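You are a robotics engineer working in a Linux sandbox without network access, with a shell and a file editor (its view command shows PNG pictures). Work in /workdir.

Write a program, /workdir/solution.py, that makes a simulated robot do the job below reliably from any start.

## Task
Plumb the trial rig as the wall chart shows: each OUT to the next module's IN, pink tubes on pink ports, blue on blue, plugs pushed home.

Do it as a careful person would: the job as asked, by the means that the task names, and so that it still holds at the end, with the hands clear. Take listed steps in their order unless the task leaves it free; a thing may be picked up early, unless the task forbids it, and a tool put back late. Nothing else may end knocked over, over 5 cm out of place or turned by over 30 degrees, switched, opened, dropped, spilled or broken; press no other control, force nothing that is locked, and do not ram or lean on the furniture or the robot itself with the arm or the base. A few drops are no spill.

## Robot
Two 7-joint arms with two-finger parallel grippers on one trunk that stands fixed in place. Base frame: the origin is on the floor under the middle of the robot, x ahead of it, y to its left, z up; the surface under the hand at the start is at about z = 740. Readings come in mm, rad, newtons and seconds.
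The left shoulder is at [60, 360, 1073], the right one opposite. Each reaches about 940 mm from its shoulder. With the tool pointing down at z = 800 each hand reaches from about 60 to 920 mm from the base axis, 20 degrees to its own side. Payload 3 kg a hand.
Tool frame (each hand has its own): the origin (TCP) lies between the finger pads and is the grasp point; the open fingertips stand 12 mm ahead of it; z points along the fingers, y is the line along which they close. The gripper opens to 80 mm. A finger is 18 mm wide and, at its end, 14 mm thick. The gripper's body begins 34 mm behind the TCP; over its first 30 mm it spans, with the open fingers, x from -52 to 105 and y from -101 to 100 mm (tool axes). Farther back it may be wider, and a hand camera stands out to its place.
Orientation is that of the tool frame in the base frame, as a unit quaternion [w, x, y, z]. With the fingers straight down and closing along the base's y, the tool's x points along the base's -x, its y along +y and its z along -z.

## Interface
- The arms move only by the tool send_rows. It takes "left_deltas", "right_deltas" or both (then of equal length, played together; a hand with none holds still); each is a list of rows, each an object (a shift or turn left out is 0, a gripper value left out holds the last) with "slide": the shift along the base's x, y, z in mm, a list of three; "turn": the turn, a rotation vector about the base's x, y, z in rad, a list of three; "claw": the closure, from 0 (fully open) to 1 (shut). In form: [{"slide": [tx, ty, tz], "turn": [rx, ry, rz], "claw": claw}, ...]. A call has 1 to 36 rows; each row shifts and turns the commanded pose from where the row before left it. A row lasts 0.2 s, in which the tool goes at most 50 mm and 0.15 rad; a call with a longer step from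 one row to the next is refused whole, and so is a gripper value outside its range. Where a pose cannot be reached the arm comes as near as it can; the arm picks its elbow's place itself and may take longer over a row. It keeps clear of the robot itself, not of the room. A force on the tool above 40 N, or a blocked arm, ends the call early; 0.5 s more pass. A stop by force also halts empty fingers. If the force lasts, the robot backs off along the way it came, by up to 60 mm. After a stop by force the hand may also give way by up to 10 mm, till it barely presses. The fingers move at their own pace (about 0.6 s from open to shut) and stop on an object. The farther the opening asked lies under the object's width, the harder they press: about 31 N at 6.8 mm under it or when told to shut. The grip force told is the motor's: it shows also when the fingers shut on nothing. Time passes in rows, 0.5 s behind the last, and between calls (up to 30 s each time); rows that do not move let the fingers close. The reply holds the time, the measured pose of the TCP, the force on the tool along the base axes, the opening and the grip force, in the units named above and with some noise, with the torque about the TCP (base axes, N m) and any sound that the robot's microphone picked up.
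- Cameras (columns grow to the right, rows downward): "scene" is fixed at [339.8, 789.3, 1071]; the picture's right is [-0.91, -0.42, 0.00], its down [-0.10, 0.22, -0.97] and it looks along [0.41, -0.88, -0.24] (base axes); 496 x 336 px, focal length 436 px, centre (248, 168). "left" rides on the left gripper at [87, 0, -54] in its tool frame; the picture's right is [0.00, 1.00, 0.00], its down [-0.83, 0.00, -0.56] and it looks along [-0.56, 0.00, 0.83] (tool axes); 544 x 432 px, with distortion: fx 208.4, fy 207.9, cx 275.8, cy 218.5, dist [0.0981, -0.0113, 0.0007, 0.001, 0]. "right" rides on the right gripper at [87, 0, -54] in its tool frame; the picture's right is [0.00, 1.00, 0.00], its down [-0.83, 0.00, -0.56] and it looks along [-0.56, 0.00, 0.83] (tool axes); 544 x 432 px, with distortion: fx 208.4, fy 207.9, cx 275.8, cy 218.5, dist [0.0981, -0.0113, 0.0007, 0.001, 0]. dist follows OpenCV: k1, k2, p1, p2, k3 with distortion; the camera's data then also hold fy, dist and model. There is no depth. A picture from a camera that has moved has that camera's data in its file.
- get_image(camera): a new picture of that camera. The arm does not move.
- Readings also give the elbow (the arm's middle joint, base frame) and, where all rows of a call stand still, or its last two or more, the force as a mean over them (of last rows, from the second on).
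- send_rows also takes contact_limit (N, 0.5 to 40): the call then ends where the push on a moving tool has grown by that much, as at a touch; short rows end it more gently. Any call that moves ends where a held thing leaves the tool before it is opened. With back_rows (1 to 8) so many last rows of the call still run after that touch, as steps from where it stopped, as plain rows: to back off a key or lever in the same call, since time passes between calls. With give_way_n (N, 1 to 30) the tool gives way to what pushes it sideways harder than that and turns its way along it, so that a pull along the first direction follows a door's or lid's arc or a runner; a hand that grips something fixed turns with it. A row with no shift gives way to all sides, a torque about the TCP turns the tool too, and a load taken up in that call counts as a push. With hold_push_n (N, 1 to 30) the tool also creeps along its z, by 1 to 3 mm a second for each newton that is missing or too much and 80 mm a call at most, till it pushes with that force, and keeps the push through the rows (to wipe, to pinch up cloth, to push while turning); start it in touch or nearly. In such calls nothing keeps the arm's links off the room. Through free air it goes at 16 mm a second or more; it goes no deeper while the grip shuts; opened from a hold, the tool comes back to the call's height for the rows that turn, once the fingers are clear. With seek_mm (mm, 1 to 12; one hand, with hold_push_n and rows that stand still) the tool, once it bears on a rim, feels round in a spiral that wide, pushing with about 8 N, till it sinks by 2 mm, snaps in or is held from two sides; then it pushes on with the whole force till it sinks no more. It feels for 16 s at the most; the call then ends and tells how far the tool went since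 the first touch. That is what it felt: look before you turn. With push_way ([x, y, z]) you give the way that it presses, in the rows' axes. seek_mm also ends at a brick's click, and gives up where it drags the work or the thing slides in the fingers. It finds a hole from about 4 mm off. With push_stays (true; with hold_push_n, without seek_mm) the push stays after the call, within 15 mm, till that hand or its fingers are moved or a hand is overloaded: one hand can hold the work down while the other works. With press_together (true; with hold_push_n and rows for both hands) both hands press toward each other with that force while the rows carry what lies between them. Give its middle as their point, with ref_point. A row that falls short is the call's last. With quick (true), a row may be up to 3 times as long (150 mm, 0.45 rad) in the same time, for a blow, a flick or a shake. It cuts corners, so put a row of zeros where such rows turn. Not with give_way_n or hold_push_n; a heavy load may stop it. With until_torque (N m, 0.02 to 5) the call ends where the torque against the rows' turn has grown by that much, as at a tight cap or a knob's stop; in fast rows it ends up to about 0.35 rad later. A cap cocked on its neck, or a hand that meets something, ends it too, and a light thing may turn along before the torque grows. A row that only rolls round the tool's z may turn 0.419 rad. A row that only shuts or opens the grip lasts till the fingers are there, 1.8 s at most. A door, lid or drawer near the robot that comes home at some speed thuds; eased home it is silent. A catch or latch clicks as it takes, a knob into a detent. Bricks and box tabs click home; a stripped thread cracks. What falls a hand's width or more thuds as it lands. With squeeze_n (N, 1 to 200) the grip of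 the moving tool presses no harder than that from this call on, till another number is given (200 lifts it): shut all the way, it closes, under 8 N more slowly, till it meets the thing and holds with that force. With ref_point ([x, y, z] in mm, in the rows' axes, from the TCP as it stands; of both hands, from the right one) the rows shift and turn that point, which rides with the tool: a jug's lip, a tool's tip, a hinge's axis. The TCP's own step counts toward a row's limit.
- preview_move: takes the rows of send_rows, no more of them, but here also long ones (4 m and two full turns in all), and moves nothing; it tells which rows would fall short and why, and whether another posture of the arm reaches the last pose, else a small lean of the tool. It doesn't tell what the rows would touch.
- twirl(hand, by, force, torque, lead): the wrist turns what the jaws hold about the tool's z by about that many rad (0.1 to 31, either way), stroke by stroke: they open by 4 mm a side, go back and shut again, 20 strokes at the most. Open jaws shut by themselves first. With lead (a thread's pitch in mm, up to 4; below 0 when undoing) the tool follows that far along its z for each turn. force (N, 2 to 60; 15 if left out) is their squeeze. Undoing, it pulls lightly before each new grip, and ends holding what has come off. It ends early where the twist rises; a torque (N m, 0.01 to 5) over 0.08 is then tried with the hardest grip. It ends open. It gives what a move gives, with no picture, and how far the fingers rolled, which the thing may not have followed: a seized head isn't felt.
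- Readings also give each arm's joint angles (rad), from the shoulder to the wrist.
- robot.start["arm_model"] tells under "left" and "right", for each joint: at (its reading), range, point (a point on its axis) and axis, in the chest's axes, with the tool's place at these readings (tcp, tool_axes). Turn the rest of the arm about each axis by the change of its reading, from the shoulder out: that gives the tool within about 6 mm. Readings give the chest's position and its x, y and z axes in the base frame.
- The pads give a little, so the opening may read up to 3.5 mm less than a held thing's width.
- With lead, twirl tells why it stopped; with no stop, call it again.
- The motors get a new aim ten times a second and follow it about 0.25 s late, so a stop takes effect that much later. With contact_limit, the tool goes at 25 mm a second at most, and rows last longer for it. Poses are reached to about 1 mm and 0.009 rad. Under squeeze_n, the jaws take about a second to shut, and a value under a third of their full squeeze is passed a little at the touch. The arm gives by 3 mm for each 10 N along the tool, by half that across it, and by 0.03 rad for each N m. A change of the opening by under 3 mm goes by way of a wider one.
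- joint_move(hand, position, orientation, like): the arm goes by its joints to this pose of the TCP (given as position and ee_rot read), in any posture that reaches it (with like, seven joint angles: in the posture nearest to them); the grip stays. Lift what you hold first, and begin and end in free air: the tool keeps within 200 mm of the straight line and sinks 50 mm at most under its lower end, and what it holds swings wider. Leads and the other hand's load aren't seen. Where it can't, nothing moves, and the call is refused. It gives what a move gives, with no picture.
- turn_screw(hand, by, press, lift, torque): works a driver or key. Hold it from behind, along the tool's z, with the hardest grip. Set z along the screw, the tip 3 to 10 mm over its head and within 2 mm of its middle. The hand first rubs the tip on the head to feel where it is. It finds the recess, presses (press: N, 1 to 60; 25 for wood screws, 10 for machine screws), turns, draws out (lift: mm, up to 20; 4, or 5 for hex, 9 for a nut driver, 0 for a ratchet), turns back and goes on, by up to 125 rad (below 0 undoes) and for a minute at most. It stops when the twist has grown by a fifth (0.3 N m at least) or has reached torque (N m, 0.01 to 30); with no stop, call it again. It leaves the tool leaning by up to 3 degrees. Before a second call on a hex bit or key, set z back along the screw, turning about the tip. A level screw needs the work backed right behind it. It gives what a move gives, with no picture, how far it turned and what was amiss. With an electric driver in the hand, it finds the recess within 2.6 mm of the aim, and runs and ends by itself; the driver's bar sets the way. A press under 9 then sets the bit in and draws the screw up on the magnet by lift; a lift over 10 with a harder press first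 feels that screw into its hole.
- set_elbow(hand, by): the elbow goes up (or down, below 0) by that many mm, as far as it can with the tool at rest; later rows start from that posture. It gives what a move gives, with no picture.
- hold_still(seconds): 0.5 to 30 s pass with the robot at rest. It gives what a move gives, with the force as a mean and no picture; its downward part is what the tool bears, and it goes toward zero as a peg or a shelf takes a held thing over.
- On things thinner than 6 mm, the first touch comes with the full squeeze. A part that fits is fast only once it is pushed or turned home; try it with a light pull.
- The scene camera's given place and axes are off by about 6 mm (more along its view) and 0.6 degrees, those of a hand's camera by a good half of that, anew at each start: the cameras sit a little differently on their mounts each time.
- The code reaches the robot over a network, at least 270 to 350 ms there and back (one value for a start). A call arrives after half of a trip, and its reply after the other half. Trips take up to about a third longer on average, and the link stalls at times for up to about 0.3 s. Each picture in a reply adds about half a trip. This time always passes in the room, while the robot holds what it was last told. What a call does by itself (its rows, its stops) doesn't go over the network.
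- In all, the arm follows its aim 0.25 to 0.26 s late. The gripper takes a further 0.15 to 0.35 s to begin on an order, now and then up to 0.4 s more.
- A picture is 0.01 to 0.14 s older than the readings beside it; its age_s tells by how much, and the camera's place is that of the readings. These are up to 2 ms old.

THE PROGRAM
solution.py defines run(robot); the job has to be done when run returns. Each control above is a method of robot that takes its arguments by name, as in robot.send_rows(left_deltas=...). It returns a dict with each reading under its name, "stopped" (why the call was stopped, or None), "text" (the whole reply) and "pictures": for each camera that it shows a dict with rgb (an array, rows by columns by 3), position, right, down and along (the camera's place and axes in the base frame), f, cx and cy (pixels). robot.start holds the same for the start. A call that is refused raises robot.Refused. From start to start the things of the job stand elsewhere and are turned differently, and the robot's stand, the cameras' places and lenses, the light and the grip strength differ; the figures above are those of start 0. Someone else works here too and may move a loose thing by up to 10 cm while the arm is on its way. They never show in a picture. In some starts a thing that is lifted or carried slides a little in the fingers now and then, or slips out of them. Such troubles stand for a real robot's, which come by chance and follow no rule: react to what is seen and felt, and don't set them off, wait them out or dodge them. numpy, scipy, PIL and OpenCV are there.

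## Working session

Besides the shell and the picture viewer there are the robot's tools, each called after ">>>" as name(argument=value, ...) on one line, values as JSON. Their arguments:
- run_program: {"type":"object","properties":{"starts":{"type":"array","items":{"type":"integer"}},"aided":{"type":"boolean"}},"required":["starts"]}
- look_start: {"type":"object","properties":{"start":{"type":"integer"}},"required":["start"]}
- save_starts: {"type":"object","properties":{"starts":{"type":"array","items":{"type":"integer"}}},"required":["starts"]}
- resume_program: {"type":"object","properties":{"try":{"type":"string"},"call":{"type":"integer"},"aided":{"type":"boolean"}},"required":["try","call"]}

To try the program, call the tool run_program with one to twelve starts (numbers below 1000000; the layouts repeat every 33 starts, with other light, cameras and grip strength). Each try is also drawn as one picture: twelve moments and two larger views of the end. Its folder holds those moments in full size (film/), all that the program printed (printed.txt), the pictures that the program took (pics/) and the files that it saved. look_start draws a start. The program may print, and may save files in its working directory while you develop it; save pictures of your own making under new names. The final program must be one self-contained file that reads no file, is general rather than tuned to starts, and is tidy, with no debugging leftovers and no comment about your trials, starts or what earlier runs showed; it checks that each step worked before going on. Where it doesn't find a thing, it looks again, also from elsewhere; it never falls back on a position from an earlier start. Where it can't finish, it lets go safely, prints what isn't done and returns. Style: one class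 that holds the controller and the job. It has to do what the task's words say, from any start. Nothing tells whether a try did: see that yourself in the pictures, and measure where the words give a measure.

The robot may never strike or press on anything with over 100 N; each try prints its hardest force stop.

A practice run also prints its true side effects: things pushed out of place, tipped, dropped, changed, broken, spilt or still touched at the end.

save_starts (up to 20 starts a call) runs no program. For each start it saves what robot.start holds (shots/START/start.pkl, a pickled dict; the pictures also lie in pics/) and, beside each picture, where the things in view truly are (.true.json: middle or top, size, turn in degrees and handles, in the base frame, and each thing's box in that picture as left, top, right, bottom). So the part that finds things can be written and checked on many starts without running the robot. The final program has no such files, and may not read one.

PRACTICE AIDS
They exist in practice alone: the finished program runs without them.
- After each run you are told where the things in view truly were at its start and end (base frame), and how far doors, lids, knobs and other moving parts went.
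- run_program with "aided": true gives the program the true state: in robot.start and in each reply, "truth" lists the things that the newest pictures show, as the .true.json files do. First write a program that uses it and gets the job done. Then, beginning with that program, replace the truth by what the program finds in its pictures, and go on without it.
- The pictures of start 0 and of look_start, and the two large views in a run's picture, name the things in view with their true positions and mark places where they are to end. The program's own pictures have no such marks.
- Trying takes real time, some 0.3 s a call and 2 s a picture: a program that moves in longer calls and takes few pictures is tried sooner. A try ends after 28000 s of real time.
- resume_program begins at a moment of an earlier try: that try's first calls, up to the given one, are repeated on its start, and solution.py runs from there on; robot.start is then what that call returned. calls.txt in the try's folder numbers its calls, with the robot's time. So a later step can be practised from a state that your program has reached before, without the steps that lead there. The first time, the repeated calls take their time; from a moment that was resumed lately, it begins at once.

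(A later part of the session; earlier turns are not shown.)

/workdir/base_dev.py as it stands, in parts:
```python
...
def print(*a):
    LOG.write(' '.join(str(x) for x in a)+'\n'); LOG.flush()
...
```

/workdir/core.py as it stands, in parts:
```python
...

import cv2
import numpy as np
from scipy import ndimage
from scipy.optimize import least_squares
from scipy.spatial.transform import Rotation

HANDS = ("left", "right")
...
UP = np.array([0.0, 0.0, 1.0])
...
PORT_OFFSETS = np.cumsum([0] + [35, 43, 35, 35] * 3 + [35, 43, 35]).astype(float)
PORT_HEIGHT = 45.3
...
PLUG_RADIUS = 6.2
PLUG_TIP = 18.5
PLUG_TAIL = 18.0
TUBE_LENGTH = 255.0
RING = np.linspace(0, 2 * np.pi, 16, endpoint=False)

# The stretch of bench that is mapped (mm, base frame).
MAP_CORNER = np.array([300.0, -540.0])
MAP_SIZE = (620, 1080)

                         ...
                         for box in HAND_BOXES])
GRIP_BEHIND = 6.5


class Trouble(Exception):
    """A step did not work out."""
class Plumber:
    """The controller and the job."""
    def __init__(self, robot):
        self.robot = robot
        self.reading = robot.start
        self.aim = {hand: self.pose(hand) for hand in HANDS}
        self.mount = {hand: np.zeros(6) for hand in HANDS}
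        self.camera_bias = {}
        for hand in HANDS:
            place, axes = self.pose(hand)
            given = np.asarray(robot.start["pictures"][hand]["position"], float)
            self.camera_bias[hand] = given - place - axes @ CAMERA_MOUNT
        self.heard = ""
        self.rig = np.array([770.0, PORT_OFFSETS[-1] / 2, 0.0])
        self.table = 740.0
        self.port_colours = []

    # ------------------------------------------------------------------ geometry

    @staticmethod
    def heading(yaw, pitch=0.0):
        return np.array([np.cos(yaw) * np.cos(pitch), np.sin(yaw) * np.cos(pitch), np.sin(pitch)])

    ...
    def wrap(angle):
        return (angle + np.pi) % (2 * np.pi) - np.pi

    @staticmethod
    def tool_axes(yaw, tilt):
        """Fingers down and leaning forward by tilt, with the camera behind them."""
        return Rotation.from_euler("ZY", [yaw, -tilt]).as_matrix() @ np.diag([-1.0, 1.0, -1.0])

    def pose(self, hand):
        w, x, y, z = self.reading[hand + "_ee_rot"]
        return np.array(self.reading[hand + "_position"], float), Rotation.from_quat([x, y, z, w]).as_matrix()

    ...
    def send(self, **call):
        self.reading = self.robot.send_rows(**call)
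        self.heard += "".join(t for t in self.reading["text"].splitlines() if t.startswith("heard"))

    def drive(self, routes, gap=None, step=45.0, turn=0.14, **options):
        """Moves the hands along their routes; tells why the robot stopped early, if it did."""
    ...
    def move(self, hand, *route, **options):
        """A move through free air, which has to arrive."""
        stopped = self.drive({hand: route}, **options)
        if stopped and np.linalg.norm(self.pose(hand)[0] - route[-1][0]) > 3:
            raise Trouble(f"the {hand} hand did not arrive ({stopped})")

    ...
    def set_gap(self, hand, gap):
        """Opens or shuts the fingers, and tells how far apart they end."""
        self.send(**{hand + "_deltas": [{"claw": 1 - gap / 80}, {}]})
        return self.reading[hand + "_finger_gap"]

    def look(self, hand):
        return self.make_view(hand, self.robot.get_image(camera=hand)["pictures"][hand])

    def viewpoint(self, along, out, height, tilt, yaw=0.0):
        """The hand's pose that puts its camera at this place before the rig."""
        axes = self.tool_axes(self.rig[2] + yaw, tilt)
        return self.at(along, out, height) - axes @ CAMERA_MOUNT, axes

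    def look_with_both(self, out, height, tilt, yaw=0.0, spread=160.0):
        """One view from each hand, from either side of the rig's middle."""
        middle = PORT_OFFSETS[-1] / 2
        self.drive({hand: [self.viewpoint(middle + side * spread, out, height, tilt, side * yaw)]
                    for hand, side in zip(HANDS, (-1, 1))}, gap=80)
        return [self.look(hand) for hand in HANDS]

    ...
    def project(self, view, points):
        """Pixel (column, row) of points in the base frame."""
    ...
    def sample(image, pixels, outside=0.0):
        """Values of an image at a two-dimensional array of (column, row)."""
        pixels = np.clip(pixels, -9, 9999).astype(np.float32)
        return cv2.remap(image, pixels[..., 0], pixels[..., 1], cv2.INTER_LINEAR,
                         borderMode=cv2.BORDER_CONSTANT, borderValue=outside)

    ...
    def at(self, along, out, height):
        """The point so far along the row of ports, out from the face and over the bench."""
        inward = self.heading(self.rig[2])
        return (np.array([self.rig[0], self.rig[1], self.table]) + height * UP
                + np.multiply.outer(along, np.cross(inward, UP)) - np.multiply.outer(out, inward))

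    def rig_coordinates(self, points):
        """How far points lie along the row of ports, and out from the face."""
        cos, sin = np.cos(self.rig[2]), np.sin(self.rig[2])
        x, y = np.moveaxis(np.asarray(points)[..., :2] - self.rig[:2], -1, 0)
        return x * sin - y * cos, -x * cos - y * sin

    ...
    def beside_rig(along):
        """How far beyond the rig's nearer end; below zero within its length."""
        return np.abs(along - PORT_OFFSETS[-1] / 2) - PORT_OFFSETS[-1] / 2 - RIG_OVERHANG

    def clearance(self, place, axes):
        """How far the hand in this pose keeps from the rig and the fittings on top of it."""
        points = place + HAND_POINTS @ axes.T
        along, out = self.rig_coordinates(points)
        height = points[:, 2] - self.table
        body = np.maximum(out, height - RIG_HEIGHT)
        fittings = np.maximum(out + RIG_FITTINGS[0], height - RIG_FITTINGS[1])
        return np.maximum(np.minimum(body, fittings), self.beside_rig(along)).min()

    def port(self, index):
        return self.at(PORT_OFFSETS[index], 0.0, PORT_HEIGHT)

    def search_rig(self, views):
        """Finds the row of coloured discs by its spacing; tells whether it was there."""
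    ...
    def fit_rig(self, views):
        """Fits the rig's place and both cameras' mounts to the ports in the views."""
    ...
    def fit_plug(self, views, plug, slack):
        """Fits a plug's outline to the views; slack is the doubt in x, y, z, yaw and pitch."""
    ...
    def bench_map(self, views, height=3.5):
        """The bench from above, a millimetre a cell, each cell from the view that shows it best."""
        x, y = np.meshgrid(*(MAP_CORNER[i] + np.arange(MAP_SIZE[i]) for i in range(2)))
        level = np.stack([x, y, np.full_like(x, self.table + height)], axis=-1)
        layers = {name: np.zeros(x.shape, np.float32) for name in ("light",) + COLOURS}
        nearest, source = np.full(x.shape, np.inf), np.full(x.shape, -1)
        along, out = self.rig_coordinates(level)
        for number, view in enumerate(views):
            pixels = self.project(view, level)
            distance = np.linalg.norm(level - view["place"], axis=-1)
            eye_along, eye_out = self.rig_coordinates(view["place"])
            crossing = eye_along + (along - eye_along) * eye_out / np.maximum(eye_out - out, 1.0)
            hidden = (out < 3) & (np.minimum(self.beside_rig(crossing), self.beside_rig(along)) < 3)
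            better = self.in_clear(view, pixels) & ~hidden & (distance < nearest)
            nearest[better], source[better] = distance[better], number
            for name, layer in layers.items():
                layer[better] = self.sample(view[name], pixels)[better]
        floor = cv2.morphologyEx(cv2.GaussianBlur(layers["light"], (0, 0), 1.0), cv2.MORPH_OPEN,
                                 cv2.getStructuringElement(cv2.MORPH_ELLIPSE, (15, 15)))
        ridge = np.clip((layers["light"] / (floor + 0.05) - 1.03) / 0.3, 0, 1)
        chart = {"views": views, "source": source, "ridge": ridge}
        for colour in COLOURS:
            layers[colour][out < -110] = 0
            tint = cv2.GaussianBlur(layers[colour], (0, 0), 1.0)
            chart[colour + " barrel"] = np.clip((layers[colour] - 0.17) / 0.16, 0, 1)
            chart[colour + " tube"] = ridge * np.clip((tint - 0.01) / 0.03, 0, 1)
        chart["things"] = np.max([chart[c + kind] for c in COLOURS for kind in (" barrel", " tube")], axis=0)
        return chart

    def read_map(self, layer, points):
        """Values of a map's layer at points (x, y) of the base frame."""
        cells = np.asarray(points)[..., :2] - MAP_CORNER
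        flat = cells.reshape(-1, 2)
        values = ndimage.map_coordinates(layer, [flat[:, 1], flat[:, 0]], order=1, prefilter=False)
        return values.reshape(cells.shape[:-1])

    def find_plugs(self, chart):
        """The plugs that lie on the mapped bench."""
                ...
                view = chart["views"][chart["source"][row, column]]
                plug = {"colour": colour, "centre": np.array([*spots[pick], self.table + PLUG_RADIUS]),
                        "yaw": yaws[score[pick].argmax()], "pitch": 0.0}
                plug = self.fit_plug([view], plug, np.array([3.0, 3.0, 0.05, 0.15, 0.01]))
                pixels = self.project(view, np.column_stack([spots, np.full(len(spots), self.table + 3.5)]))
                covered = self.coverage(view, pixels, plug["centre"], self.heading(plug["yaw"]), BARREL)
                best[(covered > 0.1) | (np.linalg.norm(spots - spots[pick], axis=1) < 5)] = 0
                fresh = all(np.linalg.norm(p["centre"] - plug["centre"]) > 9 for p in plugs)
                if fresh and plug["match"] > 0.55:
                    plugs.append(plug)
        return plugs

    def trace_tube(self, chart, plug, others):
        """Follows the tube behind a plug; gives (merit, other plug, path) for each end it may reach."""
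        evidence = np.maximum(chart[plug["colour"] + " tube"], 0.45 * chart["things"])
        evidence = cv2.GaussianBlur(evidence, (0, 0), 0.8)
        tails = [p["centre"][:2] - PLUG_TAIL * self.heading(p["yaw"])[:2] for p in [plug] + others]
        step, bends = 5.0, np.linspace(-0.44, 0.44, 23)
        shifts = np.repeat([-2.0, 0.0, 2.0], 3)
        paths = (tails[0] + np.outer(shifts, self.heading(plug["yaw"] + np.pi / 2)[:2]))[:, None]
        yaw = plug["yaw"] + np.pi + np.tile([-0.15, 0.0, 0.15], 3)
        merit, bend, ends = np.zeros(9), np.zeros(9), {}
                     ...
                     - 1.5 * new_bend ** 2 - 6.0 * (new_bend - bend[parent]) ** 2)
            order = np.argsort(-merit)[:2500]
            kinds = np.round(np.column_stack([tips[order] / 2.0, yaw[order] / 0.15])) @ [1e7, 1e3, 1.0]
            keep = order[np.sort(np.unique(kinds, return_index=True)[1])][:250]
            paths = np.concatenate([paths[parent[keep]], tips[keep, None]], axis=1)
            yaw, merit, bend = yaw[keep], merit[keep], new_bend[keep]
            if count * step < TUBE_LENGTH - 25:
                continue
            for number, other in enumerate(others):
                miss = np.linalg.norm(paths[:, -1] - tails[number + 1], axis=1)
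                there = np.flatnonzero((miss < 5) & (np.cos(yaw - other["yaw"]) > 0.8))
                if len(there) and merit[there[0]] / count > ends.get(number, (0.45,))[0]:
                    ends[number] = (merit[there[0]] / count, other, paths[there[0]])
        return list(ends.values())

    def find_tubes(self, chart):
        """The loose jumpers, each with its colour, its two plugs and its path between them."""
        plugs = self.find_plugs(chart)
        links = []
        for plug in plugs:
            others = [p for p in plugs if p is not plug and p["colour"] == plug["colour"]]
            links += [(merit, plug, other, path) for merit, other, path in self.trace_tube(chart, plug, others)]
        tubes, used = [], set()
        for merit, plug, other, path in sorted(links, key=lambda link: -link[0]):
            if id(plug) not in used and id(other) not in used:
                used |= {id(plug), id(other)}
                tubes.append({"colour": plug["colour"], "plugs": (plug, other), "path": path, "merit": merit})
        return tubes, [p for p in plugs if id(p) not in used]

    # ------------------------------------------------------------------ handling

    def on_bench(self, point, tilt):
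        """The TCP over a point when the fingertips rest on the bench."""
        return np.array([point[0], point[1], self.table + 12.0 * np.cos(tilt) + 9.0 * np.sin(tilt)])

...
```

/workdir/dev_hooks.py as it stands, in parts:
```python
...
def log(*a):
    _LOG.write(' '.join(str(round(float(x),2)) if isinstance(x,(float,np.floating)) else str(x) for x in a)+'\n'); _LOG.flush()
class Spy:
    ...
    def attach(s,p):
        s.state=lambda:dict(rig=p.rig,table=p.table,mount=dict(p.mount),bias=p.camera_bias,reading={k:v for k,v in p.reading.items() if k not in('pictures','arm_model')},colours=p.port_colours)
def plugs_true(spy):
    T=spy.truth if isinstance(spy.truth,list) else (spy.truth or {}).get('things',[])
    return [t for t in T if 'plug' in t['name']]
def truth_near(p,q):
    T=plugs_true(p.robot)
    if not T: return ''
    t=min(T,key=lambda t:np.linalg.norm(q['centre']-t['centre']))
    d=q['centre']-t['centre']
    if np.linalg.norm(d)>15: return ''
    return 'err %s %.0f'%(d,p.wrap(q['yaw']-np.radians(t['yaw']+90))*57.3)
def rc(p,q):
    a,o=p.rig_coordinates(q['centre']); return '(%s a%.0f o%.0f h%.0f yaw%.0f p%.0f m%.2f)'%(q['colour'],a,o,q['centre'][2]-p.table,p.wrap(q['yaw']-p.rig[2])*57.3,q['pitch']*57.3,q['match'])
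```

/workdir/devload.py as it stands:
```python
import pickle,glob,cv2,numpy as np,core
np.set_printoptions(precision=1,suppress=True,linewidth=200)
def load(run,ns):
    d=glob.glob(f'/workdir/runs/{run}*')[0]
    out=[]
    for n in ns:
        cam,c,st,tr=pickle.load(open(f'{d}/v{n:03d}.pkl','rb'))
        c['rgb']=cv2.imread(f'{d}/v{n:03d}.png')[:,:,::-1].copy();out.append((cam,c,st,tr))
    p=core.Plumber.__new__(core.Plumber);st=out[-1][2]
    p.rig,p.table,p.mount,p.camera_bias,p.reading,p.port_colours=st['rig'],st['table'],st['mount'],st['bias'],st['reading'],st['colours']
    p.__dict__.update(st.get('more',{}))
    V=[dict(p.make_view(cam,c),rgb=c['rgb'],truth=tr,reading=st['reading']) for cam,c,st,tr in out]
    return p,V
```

View /workdir/view/a.png

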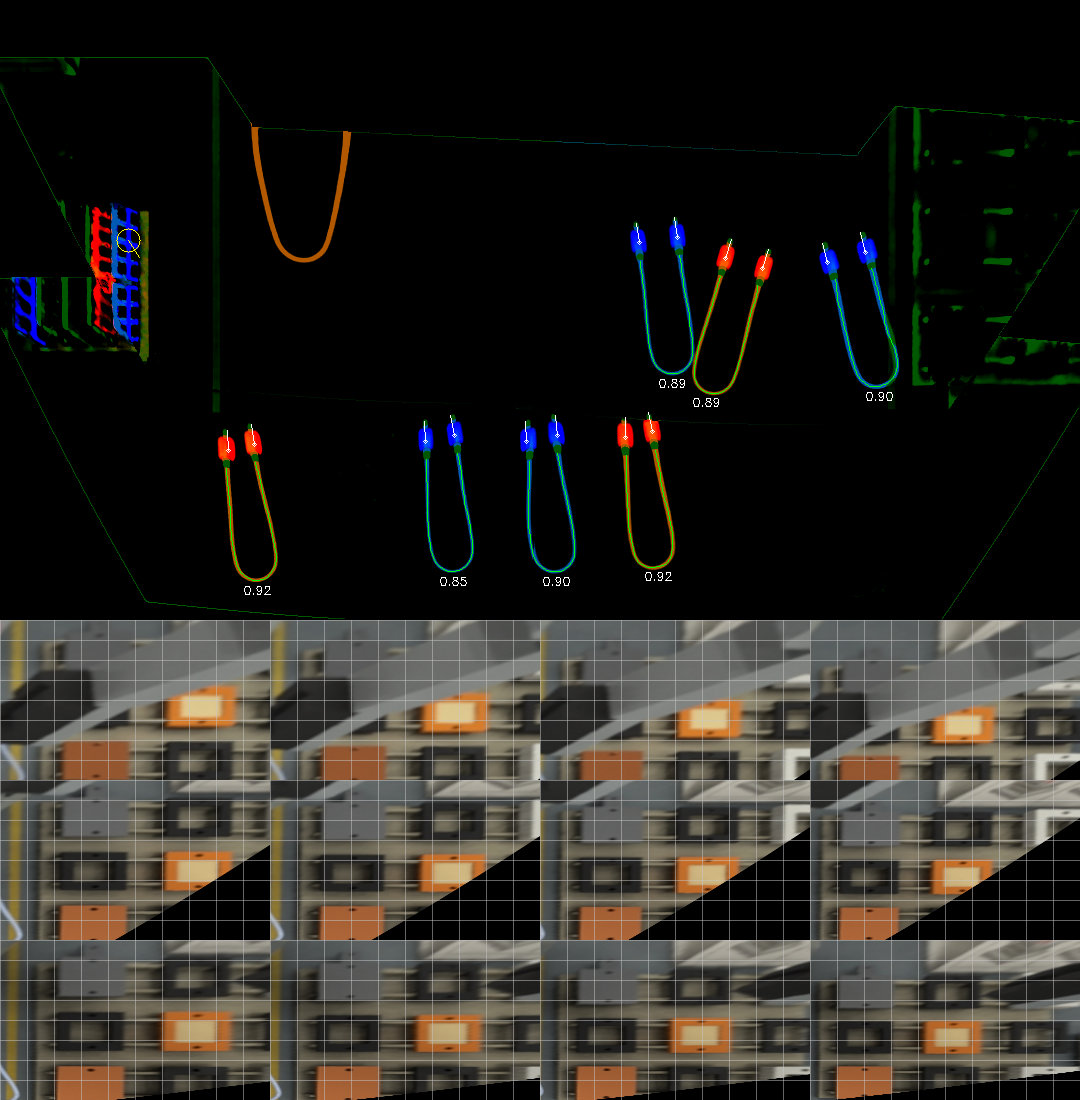

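```bash
cd /workdir && python3 - <<'E'
s=open('src/a_head.py').read()
s=s.replace('''MAP_CORNER = np.array([300.0, -540.0])
MAP_SIZE = (620, 1080)''','''MAP_CORNER = np.array([270.0, -520.0])
MAP_SIZE = (620, 1040)''')
s=s.replace('''GRIP_BEHIND = 6.5
''','''
# Ways of working (mm, rad).
GRIP_BEHIND = 6.5
GRIP_TILTS = (0.23, 0.35, 0.45)
HANGING_HEIGHT = 255.0
CARRY_HEIGHT = 53.0
WORKING_DEPTH = 190.0
PARKING_X = 400.0
CROSS_REACH = 220.0
''')
s=s.replace('''        self.port_colours = []
''','''        self.port_colours = []
        self.plugged = set()
        self.held = None
''')
open('src/a_head.py','w').write(s)

s=open('src/b_geo.py').read()
s=s.replace('''    def tool_axes(yaw, tilt):
        """Fingers down and leaning forward by tilt, with the camera behind them."""
        return Rotation.from_euler("ZY", [yaw, -tilt]).as_matrix() @ np.diag([-1.0, 1.0, -1.0])
''','''    def tool_axes(yaw, tilt, roll=0.0):
        """Fingers down and leaning forward by tilt, with the camera behind them."""
        return Rotation.from_euler("ZXY", [yaw, roll, -tilt]).as_matrix() @ np.diag([-1.0, 1.0, -1.0])

    @staticmethod
    def patch(centre, yaw, lengthwise, crosswise):
        """A grid of points (x, y) round a centre, along and across a heading."""
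        offsets = np.stack(np.meshgrid(lengthwise, crosswise), axis=-1).reshape(-1, 2)
        return centre[:2] + offsets @ np.array([[np.cos(yaw), np.sin(yaw)], [-np.sin(yaw), np.cos(yaw)]])

    @staticmethod
    def hand_for(point):
        return "left" if point[1] > 0 else "right"

    @staticmethod
    def reaches(hand, y):
        return (y if hand == "left" else -y) > -CROSS_REACH
''')
open('src/b_geo.py','w').write(s)

s=open('src/c_vision.py').read()
s=s.replace('''keeps from the rig and the fittings on top of it."""''','''keeps from the rig, its fittings and the plugs in it."""''')
s=s.replace('''        return np.maximum(np.minimum(body, fittings), self.beside_rig(along)).min()
''','''        room = np.maximum(np.minimum(body, fittings), self.beside_rig(along))
        if self.plugged:
            taken = PORT_OFFSETS[sorted(self.plugged)]
            beside = np.maximum(taken[0] - along, along - taken[-1]) - PLUG_RADIUS
            room = np.minimum(room, np.max([beside, out - 34, height - PORT_HEIGHT - PLUG_RADIUS + 1.5], axis=0))
        return room.min()
''')
open('src/c_vision.py','w').write(s)

s=open('src/d_plugs.py').read()
s=s.replace('''chart = {"views": views, "source": source, "ridge": ridge}''','''chart = {"views": views, "source": source, "ridge": ridge, "floor": floor}''')
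s=s.replace('''                if fresh and plug["match"] > 0.55:
                    plugs.append(plug)''','''                around = self.patch(plug["centre"], plug["yaw"], (-30, -15, 0, 15), (-14, 14))
                if fresh and plug["match"] > 0.55 and np.median(self.read_map(chart["floor"], around)) > 0.5:
                    plugs.append(dict(plug, view=view))''')
s=s.replace('''gives (merit, other plug, path) for each end it may reach."""''','''gives (merit, other plug or None, path) for each way it may end."""''')
s=s.replace('''            for number, other in enumerate(others):
                miss''','''            if count == int(TUBE_LENGTH / step) - 2 and merit[0] / count > 0.6:
                ends[None] = (merit[0] / count - 1, None, paths[0])
            for number, other in enumerate(others):
                miss''')
s=s[:s.index("    def find_tubes")]+'''    def find_tubes(self, chart):
        """The loose jumpers, each with its colour, the plugs seen on it and its path."""
        plugs = self.find_plugs(chart)
        links = []
        for plug in plugs:
            others = [p for p in plugs if p is not plug and p["colour"] == plug["colour"]]
            links += [(merit, plug, other, path) for merit, other, path in self.trace_tube(chart, plug, others)]
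        tubes, used = [], set()
        for merit, plug, other, path in sorted(links, key=lambda link: -link[0]):
            ends = [plug, other] if other else [plug]
            along, out = self.rig_coordinates(path)
            fastened = not other and ((out < 12) & (self.beside_rig(along) < 0)).any()
            repeated = not other and any(np.mean(cdist(path, t["path"]).min(1) < 4) > 0.5 for t in tubes)
            if not (fastened or repeated or used & {id(end) for end in ends}):
                used |= {id(end) for end in ends}
                tubes.append({"colour": plug["colour"], "plugs": ends, "path": path, "merit": merit})
        return tubes

'''
open('src/d_plugs.py','w').write(s)
s=open('src/a_head.py').read()
s=s.replace("from scipy.spatial.transform","from scipy.spatial.distance import cdist\nfrom scipy.spatial.transform")
open('src/a_head.py','w').write(s)
E
cat > src/e_grasp.py <<'E'
    # ------------------------------------------------------------------ handling

    def on_bench(self, point, axes, gap):
        """The TCP at which the fingertips rest on the bench to either side of a point."""
        drop = -12 * axes[2, 2] + 9 * abs(axes[2, 0]) + (gap / 2 + 12) * abs(axes[2, 1])
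        lean = -axes[:, 1] * axes[2, 1] * (drop - PLUG_RADIUS)
        return np.array([point[0] + lean[0], point[1] + lean[1], self.table + drop])

    def approach(self, hand, place, axes, way, distances, step):
        """Goes along a line toward a place; gives the aim that makes up for the arm's own error."""
        error = np.zeros(3)
        for distance in distances:
            wanted = place - distance * way
            self.move(hand, (wanted + error, axes), step=step)
            error = np.clip(error + 0.6 * (wanted - self.pose(hand)[0]), -3, 3)
        return place + error

    def grip_on_bench(self, hand, place, axes, widths):
        """Lowers the open fingers to the bench and shuts them on a thing of a width within these."""
        goal = self.approach(hand, place, axes, -UP, (14.0,), step=12.0)
        self.drive({hand: [(goal - 2.5 * UP, axes)]}, step=2.5, contact_limit=3)
        log('   touch', self.pose(hand)[0] - place)
        if self.pose(hand)[0][2] > place[2] + 2.2:
            raise Trouble("the fingers came down on something")
        gap = self.set_gap(hand, 0)
        log('   gap', gap)
        if not widths[0] < gap < widths[1]:
            self.set_gap(hand, 20)
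            raise Trouble("the fingers did not get a proper hold")

    def barrel_grip(self, plug):
        """(place, axes, gap) for taking a lying plug clear of the rig, or None."""
        toward_face = np.sign(self.wrap(self.rig[2] - plug["yaw"]))
        ways = product(np.arange(0, 0.45, 0.04), GRIP_TILTS, (0.0, 0.05, 0.09))
        for skew, tilt, roll in sorted(ways, key=lambda way: way[0] + 3 * way[0] ** 2 + way[1] + 1.5 * way[2]):
            yaw, gap = plug["yaw"] + toward_face * skew, 18.5 + 22 * skew
            axes = self.tool_axes(yaw, tilt, toward_face * roll)
            place = self.on_bench(plug["centre"] - GRIP_BEHIND * self.heading(yaw), axes, gap)
            if self.clearance(place, axes) > 3.5:
                return place, axes, gap
        return None

    def take_plug(self, hand, plug, carry_height):
        """Takes a plug that lies on the bench, after a second look at it from close by."""
        place, axes, gap = self.barrel_grip(plug)
        self.work_with(hand, (place + 115 * UP, axes), (place + 40 * UP, axes), gap=gap)
        views = [plug["view"], self.look(hand)]
        plug = self.fit_plug(views[1:], plug, np.array([4.0, 4.0, 0.05, 0.1, 0.002]))
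        log('   plug', rc(self, plug), truth_near(self, plug), 'tilt/roll', np.degrees(axes[2, :2]), 'gap', gap)
        grip = self.barrel_grip(plug)
        if plug["match"] < 0.6 or grip is None or np.linalg.norm(grip[0] - place) > 7:
            raise Trouble("the plug is no longer where it was")
        self.grip_on_bench(hand, *grip[:2], PLUG_WIDTHS)
        place, axes = self.pose(hand)
        forward = np.cross(axes[:, 1], UP)
        self.held = {"hand": hand, "colour": plug["colour"], "home": grip[:2], "carry height": carry_height,
                     "centre": (plug["centre"] - place) @ axes * [1, 0, 1],
                     "axis": forward @ axes / np.linalg.norm(forward)}

    def lift(self, height, step):
        hand = self.held["hand"]
        place, axes = self.aim[hand]
        self.move(hand, (np.array([place[0], place[1], self.table + height]), axes), step=step)

    def put_back(self):
        """Lays the held thing down where it was taken."""
        hand, (place, axes) = self.held["hand"], self.held["home"]
        self.lift(self.held["carry height"], step=25)
        self.move(hand, (np.array([place[0], place[1], self.aim[hand][0][2]]), axes), step=30)
        self.drive({hand: [(place + 12 * UP, axes)]}, step=25)
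        self.drive({hand: [(place + UP, axes)]}, step=2.5, contact_limit=3)

    def measure_held(self):
        """Measures how the plug sits in the fingers."""
        hand = self.held["hand"]
        view = self.look(hand)
        place, axes = self.pose(hand)
        axis = axes @ self.held["axis"]
        guess = {"colour": self.held["colour"], "centre": place + axes @ self.held["centre"],
                 "yaw": np.arctan2(axis[1], axis[0]), "pitch": np.arcsin(axis[2])}
        plug = self.fit_plug([view], guess, np.array([0.5, 0.5, 2.0, 0.02, 0.1]))
        log('   held', self.held["centre"], '->', (plug["centre"] - place) @ axes, 'pitch', guess["pitch"] * 57.3, plug["pitch"] * 57.3, plug["match"], truth_held(self, hand))

    def insertion_axes(self):
        """The hand's axes that bring the held plug level and square to the face."""
        x, _, z = self.held["axis"]
        return self.tool_axes(self.rig[2], np.arctan2(z, -x))

    def insert(self, index):
        """Pushes the held plug home in a port and lets go of it."""
        hand, inward = self.held["hand"], self.heading(self.rig[2])
        for _ in range(3):
            self.move(hand, (self.at(PORT_OFFSETS[index], 70, CARRY_HEIGHT), self.insertion_axes()), step=20)
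            self.measure_held()
            axes, tip = self.insertion_axes(), self.held["centre"] + PLUG_TIP * self.held["axis"]
            self.approach(hand, self.port(index) - axes @ tip, axes, inward, (12.0, 3.0), step=12.0)
            self.heard = ""
            self.send(**{hand + "_deltas": [{}] * 6}, hold_push_n=15, seek_mm=5, push_way=inward.tolist())
            self.aim[hand] = place, axes = self.pose(hand)
            log('   insert', index, (place + axes @ tip - self.port(index)), self.heard)
            if "snap" in self.heard:
                self.plugged.add(index)
                self.let_go(hand)
                return
            self.move(hand, (place - 15 * inward, axes), step=5)
        raise Trouble("a plug would not go into its port")

    def unplug(self, index):
        """Draws a plug out of its port again and keeps it in the fingers."""
        hand, inward = self.hand_for(self.port(index)), self.heading(self.rig[2])
        axes = self.tool_axes(self.rig[2], GRIP_TILTS[0])
        centre = self.port(index) - PLUG_HOME * inward
        place = centre - (GRIP_BEHIND + 0.5) * inward + 7 * UP
        self.work_with(hand, (place + 120 * UP - 35 * inward, axes), (place + 30 * UP - 3 * inward, axes), gap=20)
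        goal = self.approach(hand, place, axes, -UP, (14.0,), step=12.0)
        self.drive({hand: [(goal, axes)]}, step=2.5, contact_limit=4)
        if not PLUG_WIDTHS[0] < self.set_gap(hand, 0) < PLUG_WIDTHS[1]:
            self.set_gap(hand, 20)
            raise Trouble("the fingers did not get hold of a plug in its port")
        place, axes = self.pose(hand)
        self.held = {"hand": hand, "colour": self.port_colours[index], "carry height": HANGING_HEIGHT,
                     "home": (self.on_bench(self.at(PORT_OFFSETS[index] + 70, 120, 0), axes, 12), axes),
                     "centre": (centre - place) @ axes * [1, 0, 1], "axis": inward @ axes}
        self.plugged.discard(index)
        self.move(hand, (place - 14 * inward, axes), step=3)
        self.move(hand, (self.at(PORT_OFFSETS[index], 80, 75), axes), step=15)

    def let_go(self, hand):
        """Opens the fingers a little and draws the hand up, away from the rig."""
        self.held = None
        self.set_gap(hand, 19)
        place, axes = self.pose(hand)
        back = -self.heading(self.rig[2]) * (self.rig_coordinates(place)[1] < 45)
        rise = max(self.table + 150 - place[2], 25.0)
        self.drive({hand: [(place + 20 * UP + 8 * back, axes), (place + rise * UP + 35 * back, axes)]}, step=30)

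    def pinch_way(self, chart, tube):
        """The best way to pinch a tube: a clear spot on one of its legs, well back from the plug."""
        path = tube["path"]
        covered = np.mean(self.read_map(chart[tube["colour"] + " tube"], path) < 0.3)
        ways = []
        for i in range(5, len(path) - 5):
            run = (path[i - 2] - path[i + 2]) * (1 if i < len(path) / 2 else -1)
            toward_plug = np.arctan2(run[1], run[0])
            yaw = self.wrap(2 * toward_plug) / 2
            axes = self.tool_axes(yaw, 0.0)
            place = self.on_bench(path[i], axes, 17)
            fingers = self.patch(place, yaw, np.arange(-10, 11, 2), np.r_[-24:-7:2, 8:25:2])
            crowding = np.mean(self.read_map(chart["things"], fingers) + (self.read_map(chart["floor"], fingers) < 0.5))
            on_tube = self.read_map(chart[tube["colour"] + " tube"], path[i - 1:i + 2]).mean()
            chord = path[-1 - i] - path[i]
            cost = (20 * crowding + abs(min(i, len(path) - 1 - i) - 10) / 10 + abs(yaw) / 2 + 5 * covered
                    + 2 * (1 - on_tube) + sum(np.linalg.norm(place - miss) < 15 for miss in self.misses))
            if self.clearance(place, axes) > 8:
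                ways.append({"cost": cost, "place": place, "axes": axes, "side": np.sign(run[0] * chord[1] - run[1] * chord[0]),
                             "laid axes": self.tool_axes(np.clip(yaw - toward_plug, -1.6, 1.6), 0.0)})
        return min(ways, key=lambda way: way["cost"], default=None)

    def parking_spot(self, chart, hand, toward):
        """The freest spot at the bench's front that this hand reaches, near a wanted y."""

        def cost(spot):
            area = self.patch(spot, 0.0, np.arange(-85, 106, 3), np.arange(-54, 55, 3))
            return 300 * self.read_map(chart["things"], area).mean() + abs(spot[1] - toward) / 1000

        spots = [np.array([PARKING_X, y]) for y in np.arange(-380.0, 381.0, 10.0) if self.reaches(hand, y)]
        return min(spots, key=cost)

    def park(self, chart, way, toward):
        """Lifts a jumper by its tube and lays it down at the bench's front, its plugs toward the rig."""
        place, axes = way["place"], way["axes"]
        hand = self.hand_for(place)
        spot = self.parking_spot(chart, hand, toward)
        log('  park', way["cost"], place, '->', spot, way["side"])
        self.work_with(hand, (place + 115 * UP, axes), (place + 40 * UP, axes), gap=17)
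        self.misses.append(place)
        view = self.look(hand)
        line = np.column_stack([self.patch(place, np.arctan2(-axes[1, 0], -axes[0, 0]), np.arange(-8, 9, 2), np.arange(-4, 5)),
                                np.full(81, self.table + 2.5)])
        tint = self.sample(np.maximum(view["pink"], view["blue"]), self.project(view, line)[None]).reshape(9, 9).max(0)
        log('   tint', np.median(tint) * 100)
        if np.median(tint) < 0.04:
            raise Trouble("the tube is no longer where it was")
        self.grip_on_bench(hand, place, axes, TUBE_WIDTHS)
        self.misses.pop()
        self.held = {"hand": hand, "home": (place, axes), "carry height": 200.0}
        self.lift(200.0, step=30)
        axes, aside = way["laid axes"], np.array([0.0, way["side"], 0.0])
        down = self.on_bench(spot, axes, 4) - 22 * aside + 2 * UP
        self.move(hand, (down + [40, 0, 186] + 40 * aside, axes))
        self.move(hand, (down + 25 * UP + 22 * aside, axes), (down + 22 * aside, axes), (down, axes), step=25)
        self.let_go(hand)

E
cat > src/f_job.py <<'E'
    # ------------------------------------------------------------------ the job

    def find_rig(self):
        """Finds the ports, and calibrates both hand cameras on them."""
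        views = []
        for out, height, spread in ((170, 290, 160), (230, 340, 230), (130, 260, 130)):
            views += self.look_with_both(out, height, 0.1, spread=spread)
            if self.search_rig(views):
                self.fit_rig(views)
                if all(self.port_colours):
                    break
        else:
            raise Trouble("the rig's ports were not found")
        views += self.look_with_both(160, 190, 0.15, yaw=0.55, spread=150)
        views += self.look_with_both(160, 190, 0.15, yaw=-0.55, spread=230)
        views += self.look_with_both(180, 130, 0.4, spread=160)
        views += self.look_with_both(110, 230, -0.1, spread=160)
        error = self.fit_rig(views)
        log('rig', self.rig[:2], self.rig[2] * 57.3, self.table, error, [(m[:3], m[3:] * 57.3) for m in self.mount.values()])

    def connections(self):
        """(OUT, IN) pairs from left to right: a module's OUTs stand next to the following one's INs."""
        pairs = []
        for first in range(0, len(PORT_OFFSETS), 4):
            pairs += [(out, into) for into in (first + 2, first + 3) for out in (first, first + 1)
                      if self.port_colours[out] == self.port_colours[into]]
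        return pairs

    def survey(self, variant):
        """Maps the bench and finds the loose jumpers on it."""
        out, spread = SURVEYS[variant % len(SURVEYS)]
        views = self.look_with_both(out, 280, -0.05, spread=spread)
        views += self.look_with_both(out + 230, 280, -0.1, spread=spread)
        chart = self.bench_map(views)
        tubes = self.find_tubes(chart)
        log('  survey', [(t['colour'][0], len(t['plugs']), *np.round(self.rig_coordinates(t['path'].mean(0))).astype(int).tolist()) for t in tubes])
        return chart, tubes

    def landing(self, first):
        """Where along the row a jumper's other plug is to land: clear of the tubes already in."""
        return max([PORT_OFFSETS[first] + 115] + [PORT_OFFSETS[i] + 58 for i in self.plugged if i < first + 4])

    def free_plug(self, chart, tube, tubes, hand):
        """A jumper's left plug, if the hand can take it as it lies."""
        if len(tube["plugs"]) < 2 or any(cdist(tube["path"], t["path"]).min() < 4 for t in tubes if t is not tube):
            return None
        plug, other = sorted(tube["plugs"], key=lambda p: -p["centre"][1])
        fingers = self.patch(plug["centre"], plug["yaw"], np.arange(-18, 7, 2), np.r_[-26:-11:2, 12:27:2])
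        free = (self.read_map(chart["things"], fingers).mean() < 0.01 and plug["match"] > 0.75
                and max(abs(plug["yaw"]), abs(other["yaw"])) < 0.9
                and (plug["centre"][0] < PARKING_X + 120 or self.beside_rig(self.rig_coordinates(plug["centre"])[0]) < -35)
                and all(np.linalg.norm(plug["centre"] - miss) > 8 for miss in self.misses)
                and self.reaches(hand, plug["centre"][1]) and self.barrel_grip(plug) is not None)
        return plug if free else None

    def fetch(self, first):
        """Clears the bench before a port, and takes a jumper of its colour by one plug."""
        colour, hand = self.port_colours[first], self.hand_for(self.port(first))
        loose = (len(PORT_OFFSETS) - len(self.plugged)) // 2

        def in_the_way(tube):
            along, out = self.rig_coordinates(np.vstack([tube["path"]] + [p["centre"][:2] for p in tube["plugs"]]))
            return ((along < self.landing(first) + 50) & (out < WORKING_DEPTH)).any()

        doubts = 0
        for _ in range(16):
            chart, tubes = self.survey(self.variant)
            if len(tubes) < loose and doubts < len(SURVEYS) - 1:
                doubts += 1
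                self.variant += 1
                continue
            fitting = [t for t in tubes if t["colour"] == colour]
            ready = [(t, self.free_plug(chart, t, tubes, hand)) for t in fitting]
            tube, plug = max([pair for pair in ready if pair[1]], default=(None, None),
                             key=lambda pair: pair[1]["centre"][1] + 250 * in_the_way(pair[0]))
            to_move = [t for t in tubes if t is not tube and in_the_way(t)]
            if plug and not to_move:
                self.misses.append(plug["centre"])
                self.take_plug(hand, plug, HANGING_HEIGHT)
                self.misses.pop()
                return
            ways = [way for way in (self.pinch_way(chart, t) for t in to_move or fitting) if way]
            if not ways:
                self.variant += 1
                raise Trouble(f"no {colour} jumper can be taken")
            self.park(chart, min(ways, key=lambda way: way["cost"]), 0.0)
        raise Trouble("the bench could not be cleared")

    def lay_and_insert(self, first):
        """Lowers the hanging jumper so that its other plug lands beside the ports, and plugs this one in."""
        hand, along, over = self.held["hand"], PORT_OFFSETS[first], self.landing(first) - 25
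        self.lift(HANGING_HEIGHT, step=30)
        axes = self.insertion_axes()
        self.move(hand, (self.at(over, 90, HANGING_HEIGHT - 10), axes))
        stations = ((over, 70, 170), (over - 20, 65, 100), (along + 30, 68, 75), (along, 70, 75))
        self.move(hand, *[(self.at(*station), axes) for station in stations], step=25)
        self.insert(first)

    def find_other_plug(self, first, hand):
        """The free plug of the jumper that hangs from a port, if it can be taken."""
        colour, along = self.port_colours[first], PORT_OFFSETS[first]
        bend = self.at(along + 25, 145, 0)
        for ahead, out, height in ((95, 140, 180), (60, 110, 220)):
            self.work_with(hand, self.viewpoint(along + ahead, out, height, 0.05), gap=80)
            chart = self.bench_map([self.look(hand)])
            loose = [p["centre"] for t in self.find_tubes(chart) if len(t["plugs"]) == 2 for p in t["plugs"]]
            plugs = [p for p in self.find_plugs(chart) if p["colour"] == colour
                     and all(np.linalg.norm(p["centre"] - centre) > 5 for centre in loose)]
            log('  other', [rc(self, p) for p in plugs])
            misses = [np.linalg.norm(p["centre"] - 130 * self.heading(p["yaw"]) - bend) for p in plugs]
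            if plugs and min(misses) < 75:
                plug = plugs[np.argmin(misses)]
                beside = self.rig_coordinates(plug["centre"])[0] - max(PORT_OFFSETS[i] for i in self.plugged if i < first + 4)
                return plug if beside > 24 and self.barrel_grip(plug) is not None else None
        return None

    def connect(self, first, second):
        """Joins two ports with a jumper; tells whether it did."""
        misses = 0
        for _ in range(8):
            try:
                if first in self.plugged and misses >= 2:
                    misses = 0
                    self.unplug(first)
                elif first not in self.plugged:
                    self.fetch(first)
                if self.held:
                    self.lay_and_insert(first)
                hand = self.hand_for(self.port(second))
                misses += 1
                plug = self.find_other_plug(first, hand)
                if plug is None:
                    misses = 2
                    raise Trouble("the jumper's other plug lies badly")
                self.take_plug(hand, plug, CARRY_HEIGHT)
                self.lift(CARRY_HEIGHT, step=15)
                self.insert(second)
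                return True
            except Trouble as trouble:
                print(f"ports {first + 1} and {second + 1}: {trouble}")
                log('TROUBLE', first, second, trouble)
                self.make_safe()
        return False

    def make_safe(self):
        """Lays down whatever is held, and brings both hands up."""
        if self.held and self.reading[self.held["hand"] + "_finger_gap"] > TUBE_WIDTHS[0]:
            with suppress(Trouble):
                self.put_back()
        holder = self.held and self.held["hand"]
        for hand in HANDS:
            if hand == holder or self.pose(hand)[0][2] < self.table + 140:
                self.let_go(hand)

    def work_with(self, hand, *route, **options):
        """Takes one hand along a route, with the other one out of its way."""
        other = HANDS[1 - HANDS.index(hand)]
        rest = np.array([430.0, 500.0 if other == "left" else -500.0, self.table + 280]), self.tool_axes(0.0, 0.0)
        if np.linalg.norm(self.aim[other][0] - rest[0]) > 20:
            self.drive({other: [rest]})
        self.move(hand, *route, **options)

    def plumb(self):
        self.find_rig()
        for first, second in self.connections():
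            log('CONNECT', first, second)
            self.connect(first, second)
        self.look_with_both(120, 230, 0.0)
        log('DONE', sorted(self.plugged))
E
python3 - <<'E'
s=open('/workdir/src/a_head.py').read()
s=s.replace("import cv2\n","from contextlib import suppress\nfrom itertools import product\n\nimport cv2\n")
s=s.replace("TUBE_LENGTH = 255.0\n","PLUG_HOME = 9.6\nPLUG_WIDTHS = (10.3, 12.5)\nTUBE_WIDTHS = (1.5, 5.0)\nTUBE_LENGTH = 255.0\n")
s=s.replace("CROSS_REACH = 220.0\n","CROSS_REACH = 220.0\nSURVEYS = ((185, 165), (150, 260), (220, 215))\n")
s=s.replace("        self.held = None\n","        self.held = None\n        self.misses = []\n        self.variant = 0\n")
open('/workdir/src/a_head.py','w').write(s)
E
cat >> dev_hooks.py <<'E'
def truth_held(p,hand):
    place,ax=p.pose(hand)
    return ['true %s tilt %d'%((t['centre']-place)@ax,t['tilt']) for t in plugs_true(p.robot) if np.linalg.norm(t['centre']-place)<25]
E
cat > dev_run.py <<'E'
def run(robot):
    spy=Spy(robot); p=Plumber(spy); spy.attach(p)
    p.plumb()
E
sed -i "s/colours=p.port_colours)/colours=p.port_colours,more=dict(plugged=set(p.plugged),held=p.held,misses=list(p.misses),variant=p.variant))/" dev_hooks.py
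cat > build.py <<'E'
import glob,sys,re
src=''.join(open(p).read() for p in sorted(glob.glob('/workdir/src/*.py')))
clean=''.join(l for l in src.splitlines(True) if not re.match(r'\s*log\(',l))
open('/workdir/core.py','w').write(clean)
if sys.argv[1:]==['final']:
    open('/workdir/solution.py','w').write(clean+open('/workdir/tail.py').read())
elif len(sys.argv)>1:
    open('/workdir/solution.py','w').write(src+''.join(open(p).read() for p in sys.argv[1:]))
E
python3 build.py dev_hooks.py dev_run.py && python3 - <<'E'
from devload import *
import time
p,V=load('008',[17,18,20,21]); p.plugged=set();p.misses=[]
t=time.time();ch=p.bench_map(V);t1=time.time();T=p.find_tubes(ch);print(t1-t,time.time()-t1)
for t in T:
    w=p.pinch_way(ch,t); q=p.free_plug(ch,t,T,'left')
    print(t['colour'],len(t['plugs']),t['path'].mean(0),round(t['merit'],2),round(w['cost'],2),w['place'],w['side'],q and q['centre'])
print(p.parking_spot(ch,'left',0))
p,V=load('013',[74]); p.plugged={0,1,2};p.misses=[]
ch=p.bench_map(V)
for q in p.find_plugs(ch):
    g=p.barrel_grip(q);print(q['centre'],q['yaw']*57.3,g and (g[0],np.degrees(g[1][2,:2]),g[2],p.clearance(*g[:2])), np.linalg.norm(q["centre"] - 130 * p.heading(q["yaw"]) - p.at(60,145,0)))
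print([(len(t['plugs']),t['merit']) for t in p.find_tubes(ch)])
E
```

```text
1.3873012065887451 6.141274929046631
blue 2 [ 585.2 -328.4] 0.9 0.1 [ 590.6 -303.8  752.6] -1.0 None
pink 2 [630.4 202.9] 0.89 0.21 [630.2 178.9 752.6] 1.0 None
pink 2 [ 577.9 -183. ] 0.89 0.12 [ 580.1 -205.5  752.6] 1.0 [ 660.9 -185.9  746.8]
pink 2 [609.  230.4] 0.87 0.57 [614.1 259.9 752.6] -1.0 None
blue 2 [ 599.4 -128.6] 0.87 0.08 [ 609.  -107.1  752.6] -1.0 [676.6 -99.4 746.8]
pink 2 [652.7 -24.8] 0.84 0.49 [664.5 -47.  752.6] 1.0 None
blue 2 [584.4  15.8] 0.8 0.31 [593.3  41.1 752.6] -1.0 None
blue 2 [539.3 103.2] 0.79 0.37 [557.   86.9 752.6] 1.0 [612.1 143.4 746.8]
[400.   0.]
[704.1 115.7 746.8] -64.24551748816934 (array([699.6, 120.6, 756.4]), array([-13. ,   5.1]), np.float64(22.02), np.float64(3.7097278761606303)) 24.2402384801882
[]
```

>>> run_program(starts=[0,1,2], aided=true)

```text
start 0: the program ran to its end; ended at 1048 s after 467 calls; force stops 0; side effects: none; picture: runs/014_start0/film.png
truly, at the start (base frame, mm): pink jumper tube middle [609.0, 231.0, 745.0]; pink luer plug middle [662.0, 293.0, 746.0], turned -56.0 degrees; pink luer plug middle [686.0, 259.0, 747.0], turned -56.0 degrees; blue jumper tube middle [540.0, 104.0, 743.0]; blue luer plug middle [612.0, 144.0, 746.0], turned -75.0 degrees; blue luer plug middle [622.0, 106.0, 746.0], turned -75.0 degrees; pink jumper tube middle [631.0, 202.0, 743.0]; pink luer plug middle [710.0, 182.0, 746.0], turned -119.0 degrees; pink luer plug middle [691.0, 147.0, 746.0], turned -118.0 degrees; blue jumper tube middle [584.0, 16.0, 744.0]; blue luer plug middle [662.0, 48.0, 746.0], turned -83.0 degrees; blue luer plug middle [665.0, -3.0, 750.0], turned -88.0 degrees; pink jumper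 tube middle [653.0, -25.0, 743.0]; pink luer plug middle [732.0, -16.0, 746.0], turned -100.0 degrees; pink luer plug middle [731.0, -55.0, 746.0], turned -99.0 degrees; blue jumper tube middle [600.0, -129.0, 743.0]
truly, at the end (base frame, mm): pink jumper tube middle [682.0, -250.0, 776.0]; pink luer plug middle [762.0, -216.0, 785.0], turned -93.0 degrees; pink luer plug middle [758.0, -294.0, 785.0], turned -93.0 degrees; blue jumper tube middle [698.0, 80.0, 773.0]; blue luer plug middle [777.0, 115.0, 785.0], turned -93.0 degrees; blue luer plug middle [774.0, 37.0, 785.0], turned -93.0 degrees; pink jumper tube middle [706.0, 228.0, 769.0]; pink luer plug middle [784.0, 263.0, 785.0], turned -92.0 degrees; pink luer plug middle [781.0, 185.0, 785.0], turned -93.0 degrees; blue jumper tube middle [689.0, -85.0, 775.0]; blue luer plug middle [769.0, -68.0, 785.0], turned -93.0 degrees; blue luer plug middle [767.0, -111.0, 785.0], turned -93.0 degrees; pink jumper tube middle [697.0, 46.0, 774.0]; pink luer plug middle [776.0, 80.0, 785.0], turned -93.0 degrees; pink luer plug middle [772.0, 2.0, 785.0], turned -93.0 degrees; blue jumper tube middle [704.0, 193.0, 774.0]

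start 1: the program ran to its end; ended at 994 s after 451 calls; force stops 0; side effects: none; picture: runs/014_start1/film.png
truly, at the start (base frame, mm): pink jumper tube middle [762.0, 346.0, 743.0]; pink luer plug middle [843.0, 338.0, 746.0], turned -109.0 degrees; pink luer plug middle [830.0, 301.0, 746.0], turned -109.0 degrees; blue jumper tube middle [576.0, 114.0, 744.0]; blue luer plug middle [652.0, 143.0, 746.0], turned -84.0 degrees; blue luer plug middle [657.0, 106.0, 747.0], turned -82.0 degrees; pink jumper tube middle [656.0, 158.0, 745.0]; pink luer plug middle [737.0, 152.0, 746.0], turned -111.0 degrees; pink luer plug middle [724.0, 116.0, 746.0], turned -111.0 degrees; blue jumper tube middle [654.0, 71.0, 743.0]; blue luer plug middle [735.0, 58.0, 746.0], turned -113.0 degrees; blue luer plug middle [720.0, 22.0, 746.0], turned -113.0 degrees; pink jumper tube middle [651.0, -45.0, 743.0]; pink luer plug middle [732.0, -33.0, 746.0], turned -95.0 degrees; pink luer plug middle [729.0, -71.0, 746.0], turned -95.0 degrees; blue jumper tube middle [644.0, -128.0, 743.0]
truly, at the end (base frame, mm): pink jumper tube middle [701.0, -274.0, 775.0]; pink luer plug middle [778.0, -234.0, 785.0], turned -89.0 degrees; pink luer plug middle [780.0, -312.0, 785.0], turned -90.0 degrees; blue jumper tube middle [692.0, 170.0, 774.0]; blue luer plug middle [768.0, 209.0, 785.0], turned -88.0 degrees; blue luer plug middle [770.0, 132.0, 785.0], turned -89.0 degrees; pink jumper tube middle [692.0, 202.0, 773.0]; pink luer plug middle [768.0, 244.0, 785.0], turned -88.0 degrees; pink luer plug middle [769.0, 167.0, 785.0], turned -89.0 degrees; blue jumper tube middle [702.0, -239.0, 771.0]; blue luer plug middle [777.0, -199.0, 785.0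], turned -89.0 degrees; blue luer plug middle [779.0, -277.0, 785.0], turned -90.0 degrees; pink jumper tube middle [695.0, 22.0, 774.0]; pink luer plug middle [772.0, 61.0, 785.0], turned -88.0 degrees; pink luer plug middle [773.0, -16.0, 785.0], turned -89.0 degrees; blue jumper tube middle [694.0, 57.0, 773.0]

start 2: the program ran to its end; ended at 1491 s after 675 calls; force stops 1, the hardest at 40 N; side effects: none; picture: runs/014_start2/film.png
truly, at the start (base frame, mm): pink jumper tube middle [607.0, 197.0, 743.0]; pink luer plug middle [667.0, 253.0, 746.0], turned -61.0 degrees; pink luer plug middle [686.0, 219.0, 746.0], turned -61.0 degrees; blue jumper tube middle [616.0, 122.0, 743.0]; blue luer plug middle [688.0, 161.0, 746.0], turned -76.0 degrees; blue luer plug middle [699.0, 121.0, 746.0], turned -78.0 degrees; pink jumper tube middle [597.0, 86.0, 745.0]; pink luer plug middle [674.0, 64.0, 747.0], turned -119.0 degrees; pink luer plug middle [664.0, 42.0, 746.0], turned -110.0 degrees; blue jumper tube middle [620.0, -43.0, 743.0]; blue luer plug middle [696.0, -12.0, 746.0], turned -82.0 degrees; blue luer plug middle [702.0, -50.0, 746.0], turned -82.0 degrees; pink jumper tube middle [591.0, -97.0, 743.0]; pink luer plug middle [672.0, -92.0, 746.0], turned -100.0 degrees; pink luer plug middle [665.0, -130.0, 746.0], turned -100.0 degrees; blue jumper tube middle [578.0, -192.0, 743.0]
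truly, at the end (base frame, mm): pink jumper tube middle [653.0, 186.0, 773.0]; pink luer plug middle [728.0, 228.0, 785.0], turned -87.0 degrees; pink luer plug middle [732.0, 150.0, 785.0], turned -87.0 degrees; blue jumper tube middle [676.0, -258.0, 769.0]; blue luer plug middle [750.0, -215.0, 785.0], turned -87.0 degrees; blue luer plug middle [753.0, -293.0, 785.0], turned -88.0 degrees; pink jumper tube middle [676.0, -292.0, 774.0]; pink luer plug middle [751.0, -250.0, 785.0], turned -87.0 degrees; pink luer plug middle [755.0, -328.0, 785.0], turned -87.0 degrees; blue jumper tube middle [654.0, 151.0, 773.0]; blue luer plug middle [730.0, 193.0, 785.0], turned -87.0 degrees; blue luer plug middle [733.0, 116.0, 785.0], turned -88.0 degrees; pink jumper tube middle [661.0, 4.0, 774.0]; pink luer plug middle [737.0, 46.0, 785.0], turned -87.0 degrees; pink luer plug middle [741.0, -32.0, 785.0], turned -87.0 degrees; blue jumper tube middle [660.0, 38.0, 773.0]
```

```bash
cd /workdir; ls runs | tail -3; for d in $(ls -d runs/* | tail -3); do echo == $d; grep -E 'TROUBLE|DONE|^rig' $d/log.txt | cut -c1-200; done
```

```text
014_start0
014_start1
014_start2
== runs/014_start0
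rig [794.3 262.7] -2.67 740.61 0.07 [(array([ 1.7, -1.4,  6.4]), array([-0.2,  0.2,  0. ])), (array([1.8, 1.1, 0.6]), array([ 0.3,  0.2, -0.4]))]
DONE [0, 1, 2, 3, 4, 5, 6, 7, 8, 9, 10, 11, 12, 13, 14, 15]
== runs/014_start1
rig [777.2 244.9] 1.24 740.63 0.07 [(array([ 1.5,  0.7, -5.6]), array([-0.4,  0.3,  0.1])), (array([ 0.9,  2.3, -1. ]), array([-0.2,  0. , -0.2]))]
DONE [0, 1, 2, 3, 4, 5, 6, 7, 8, 9, 10, 11, 12, 13, 14, 15]
== runs/014_start2
rig [737.1 228.9] 2.8 740.89 0.09 [(array([ 1.3,  0. , -1.9]), array([ 0.1, -0.2,  0. ])), (array([-1.6, -1. ,  1.6]), array([-0.4, -0.1, -0. ]))]
DONE [0, 1, 2, 3, 4, 5, 6, 7, 8, 9, 10, 11, 12, 13, 14, 15]
```

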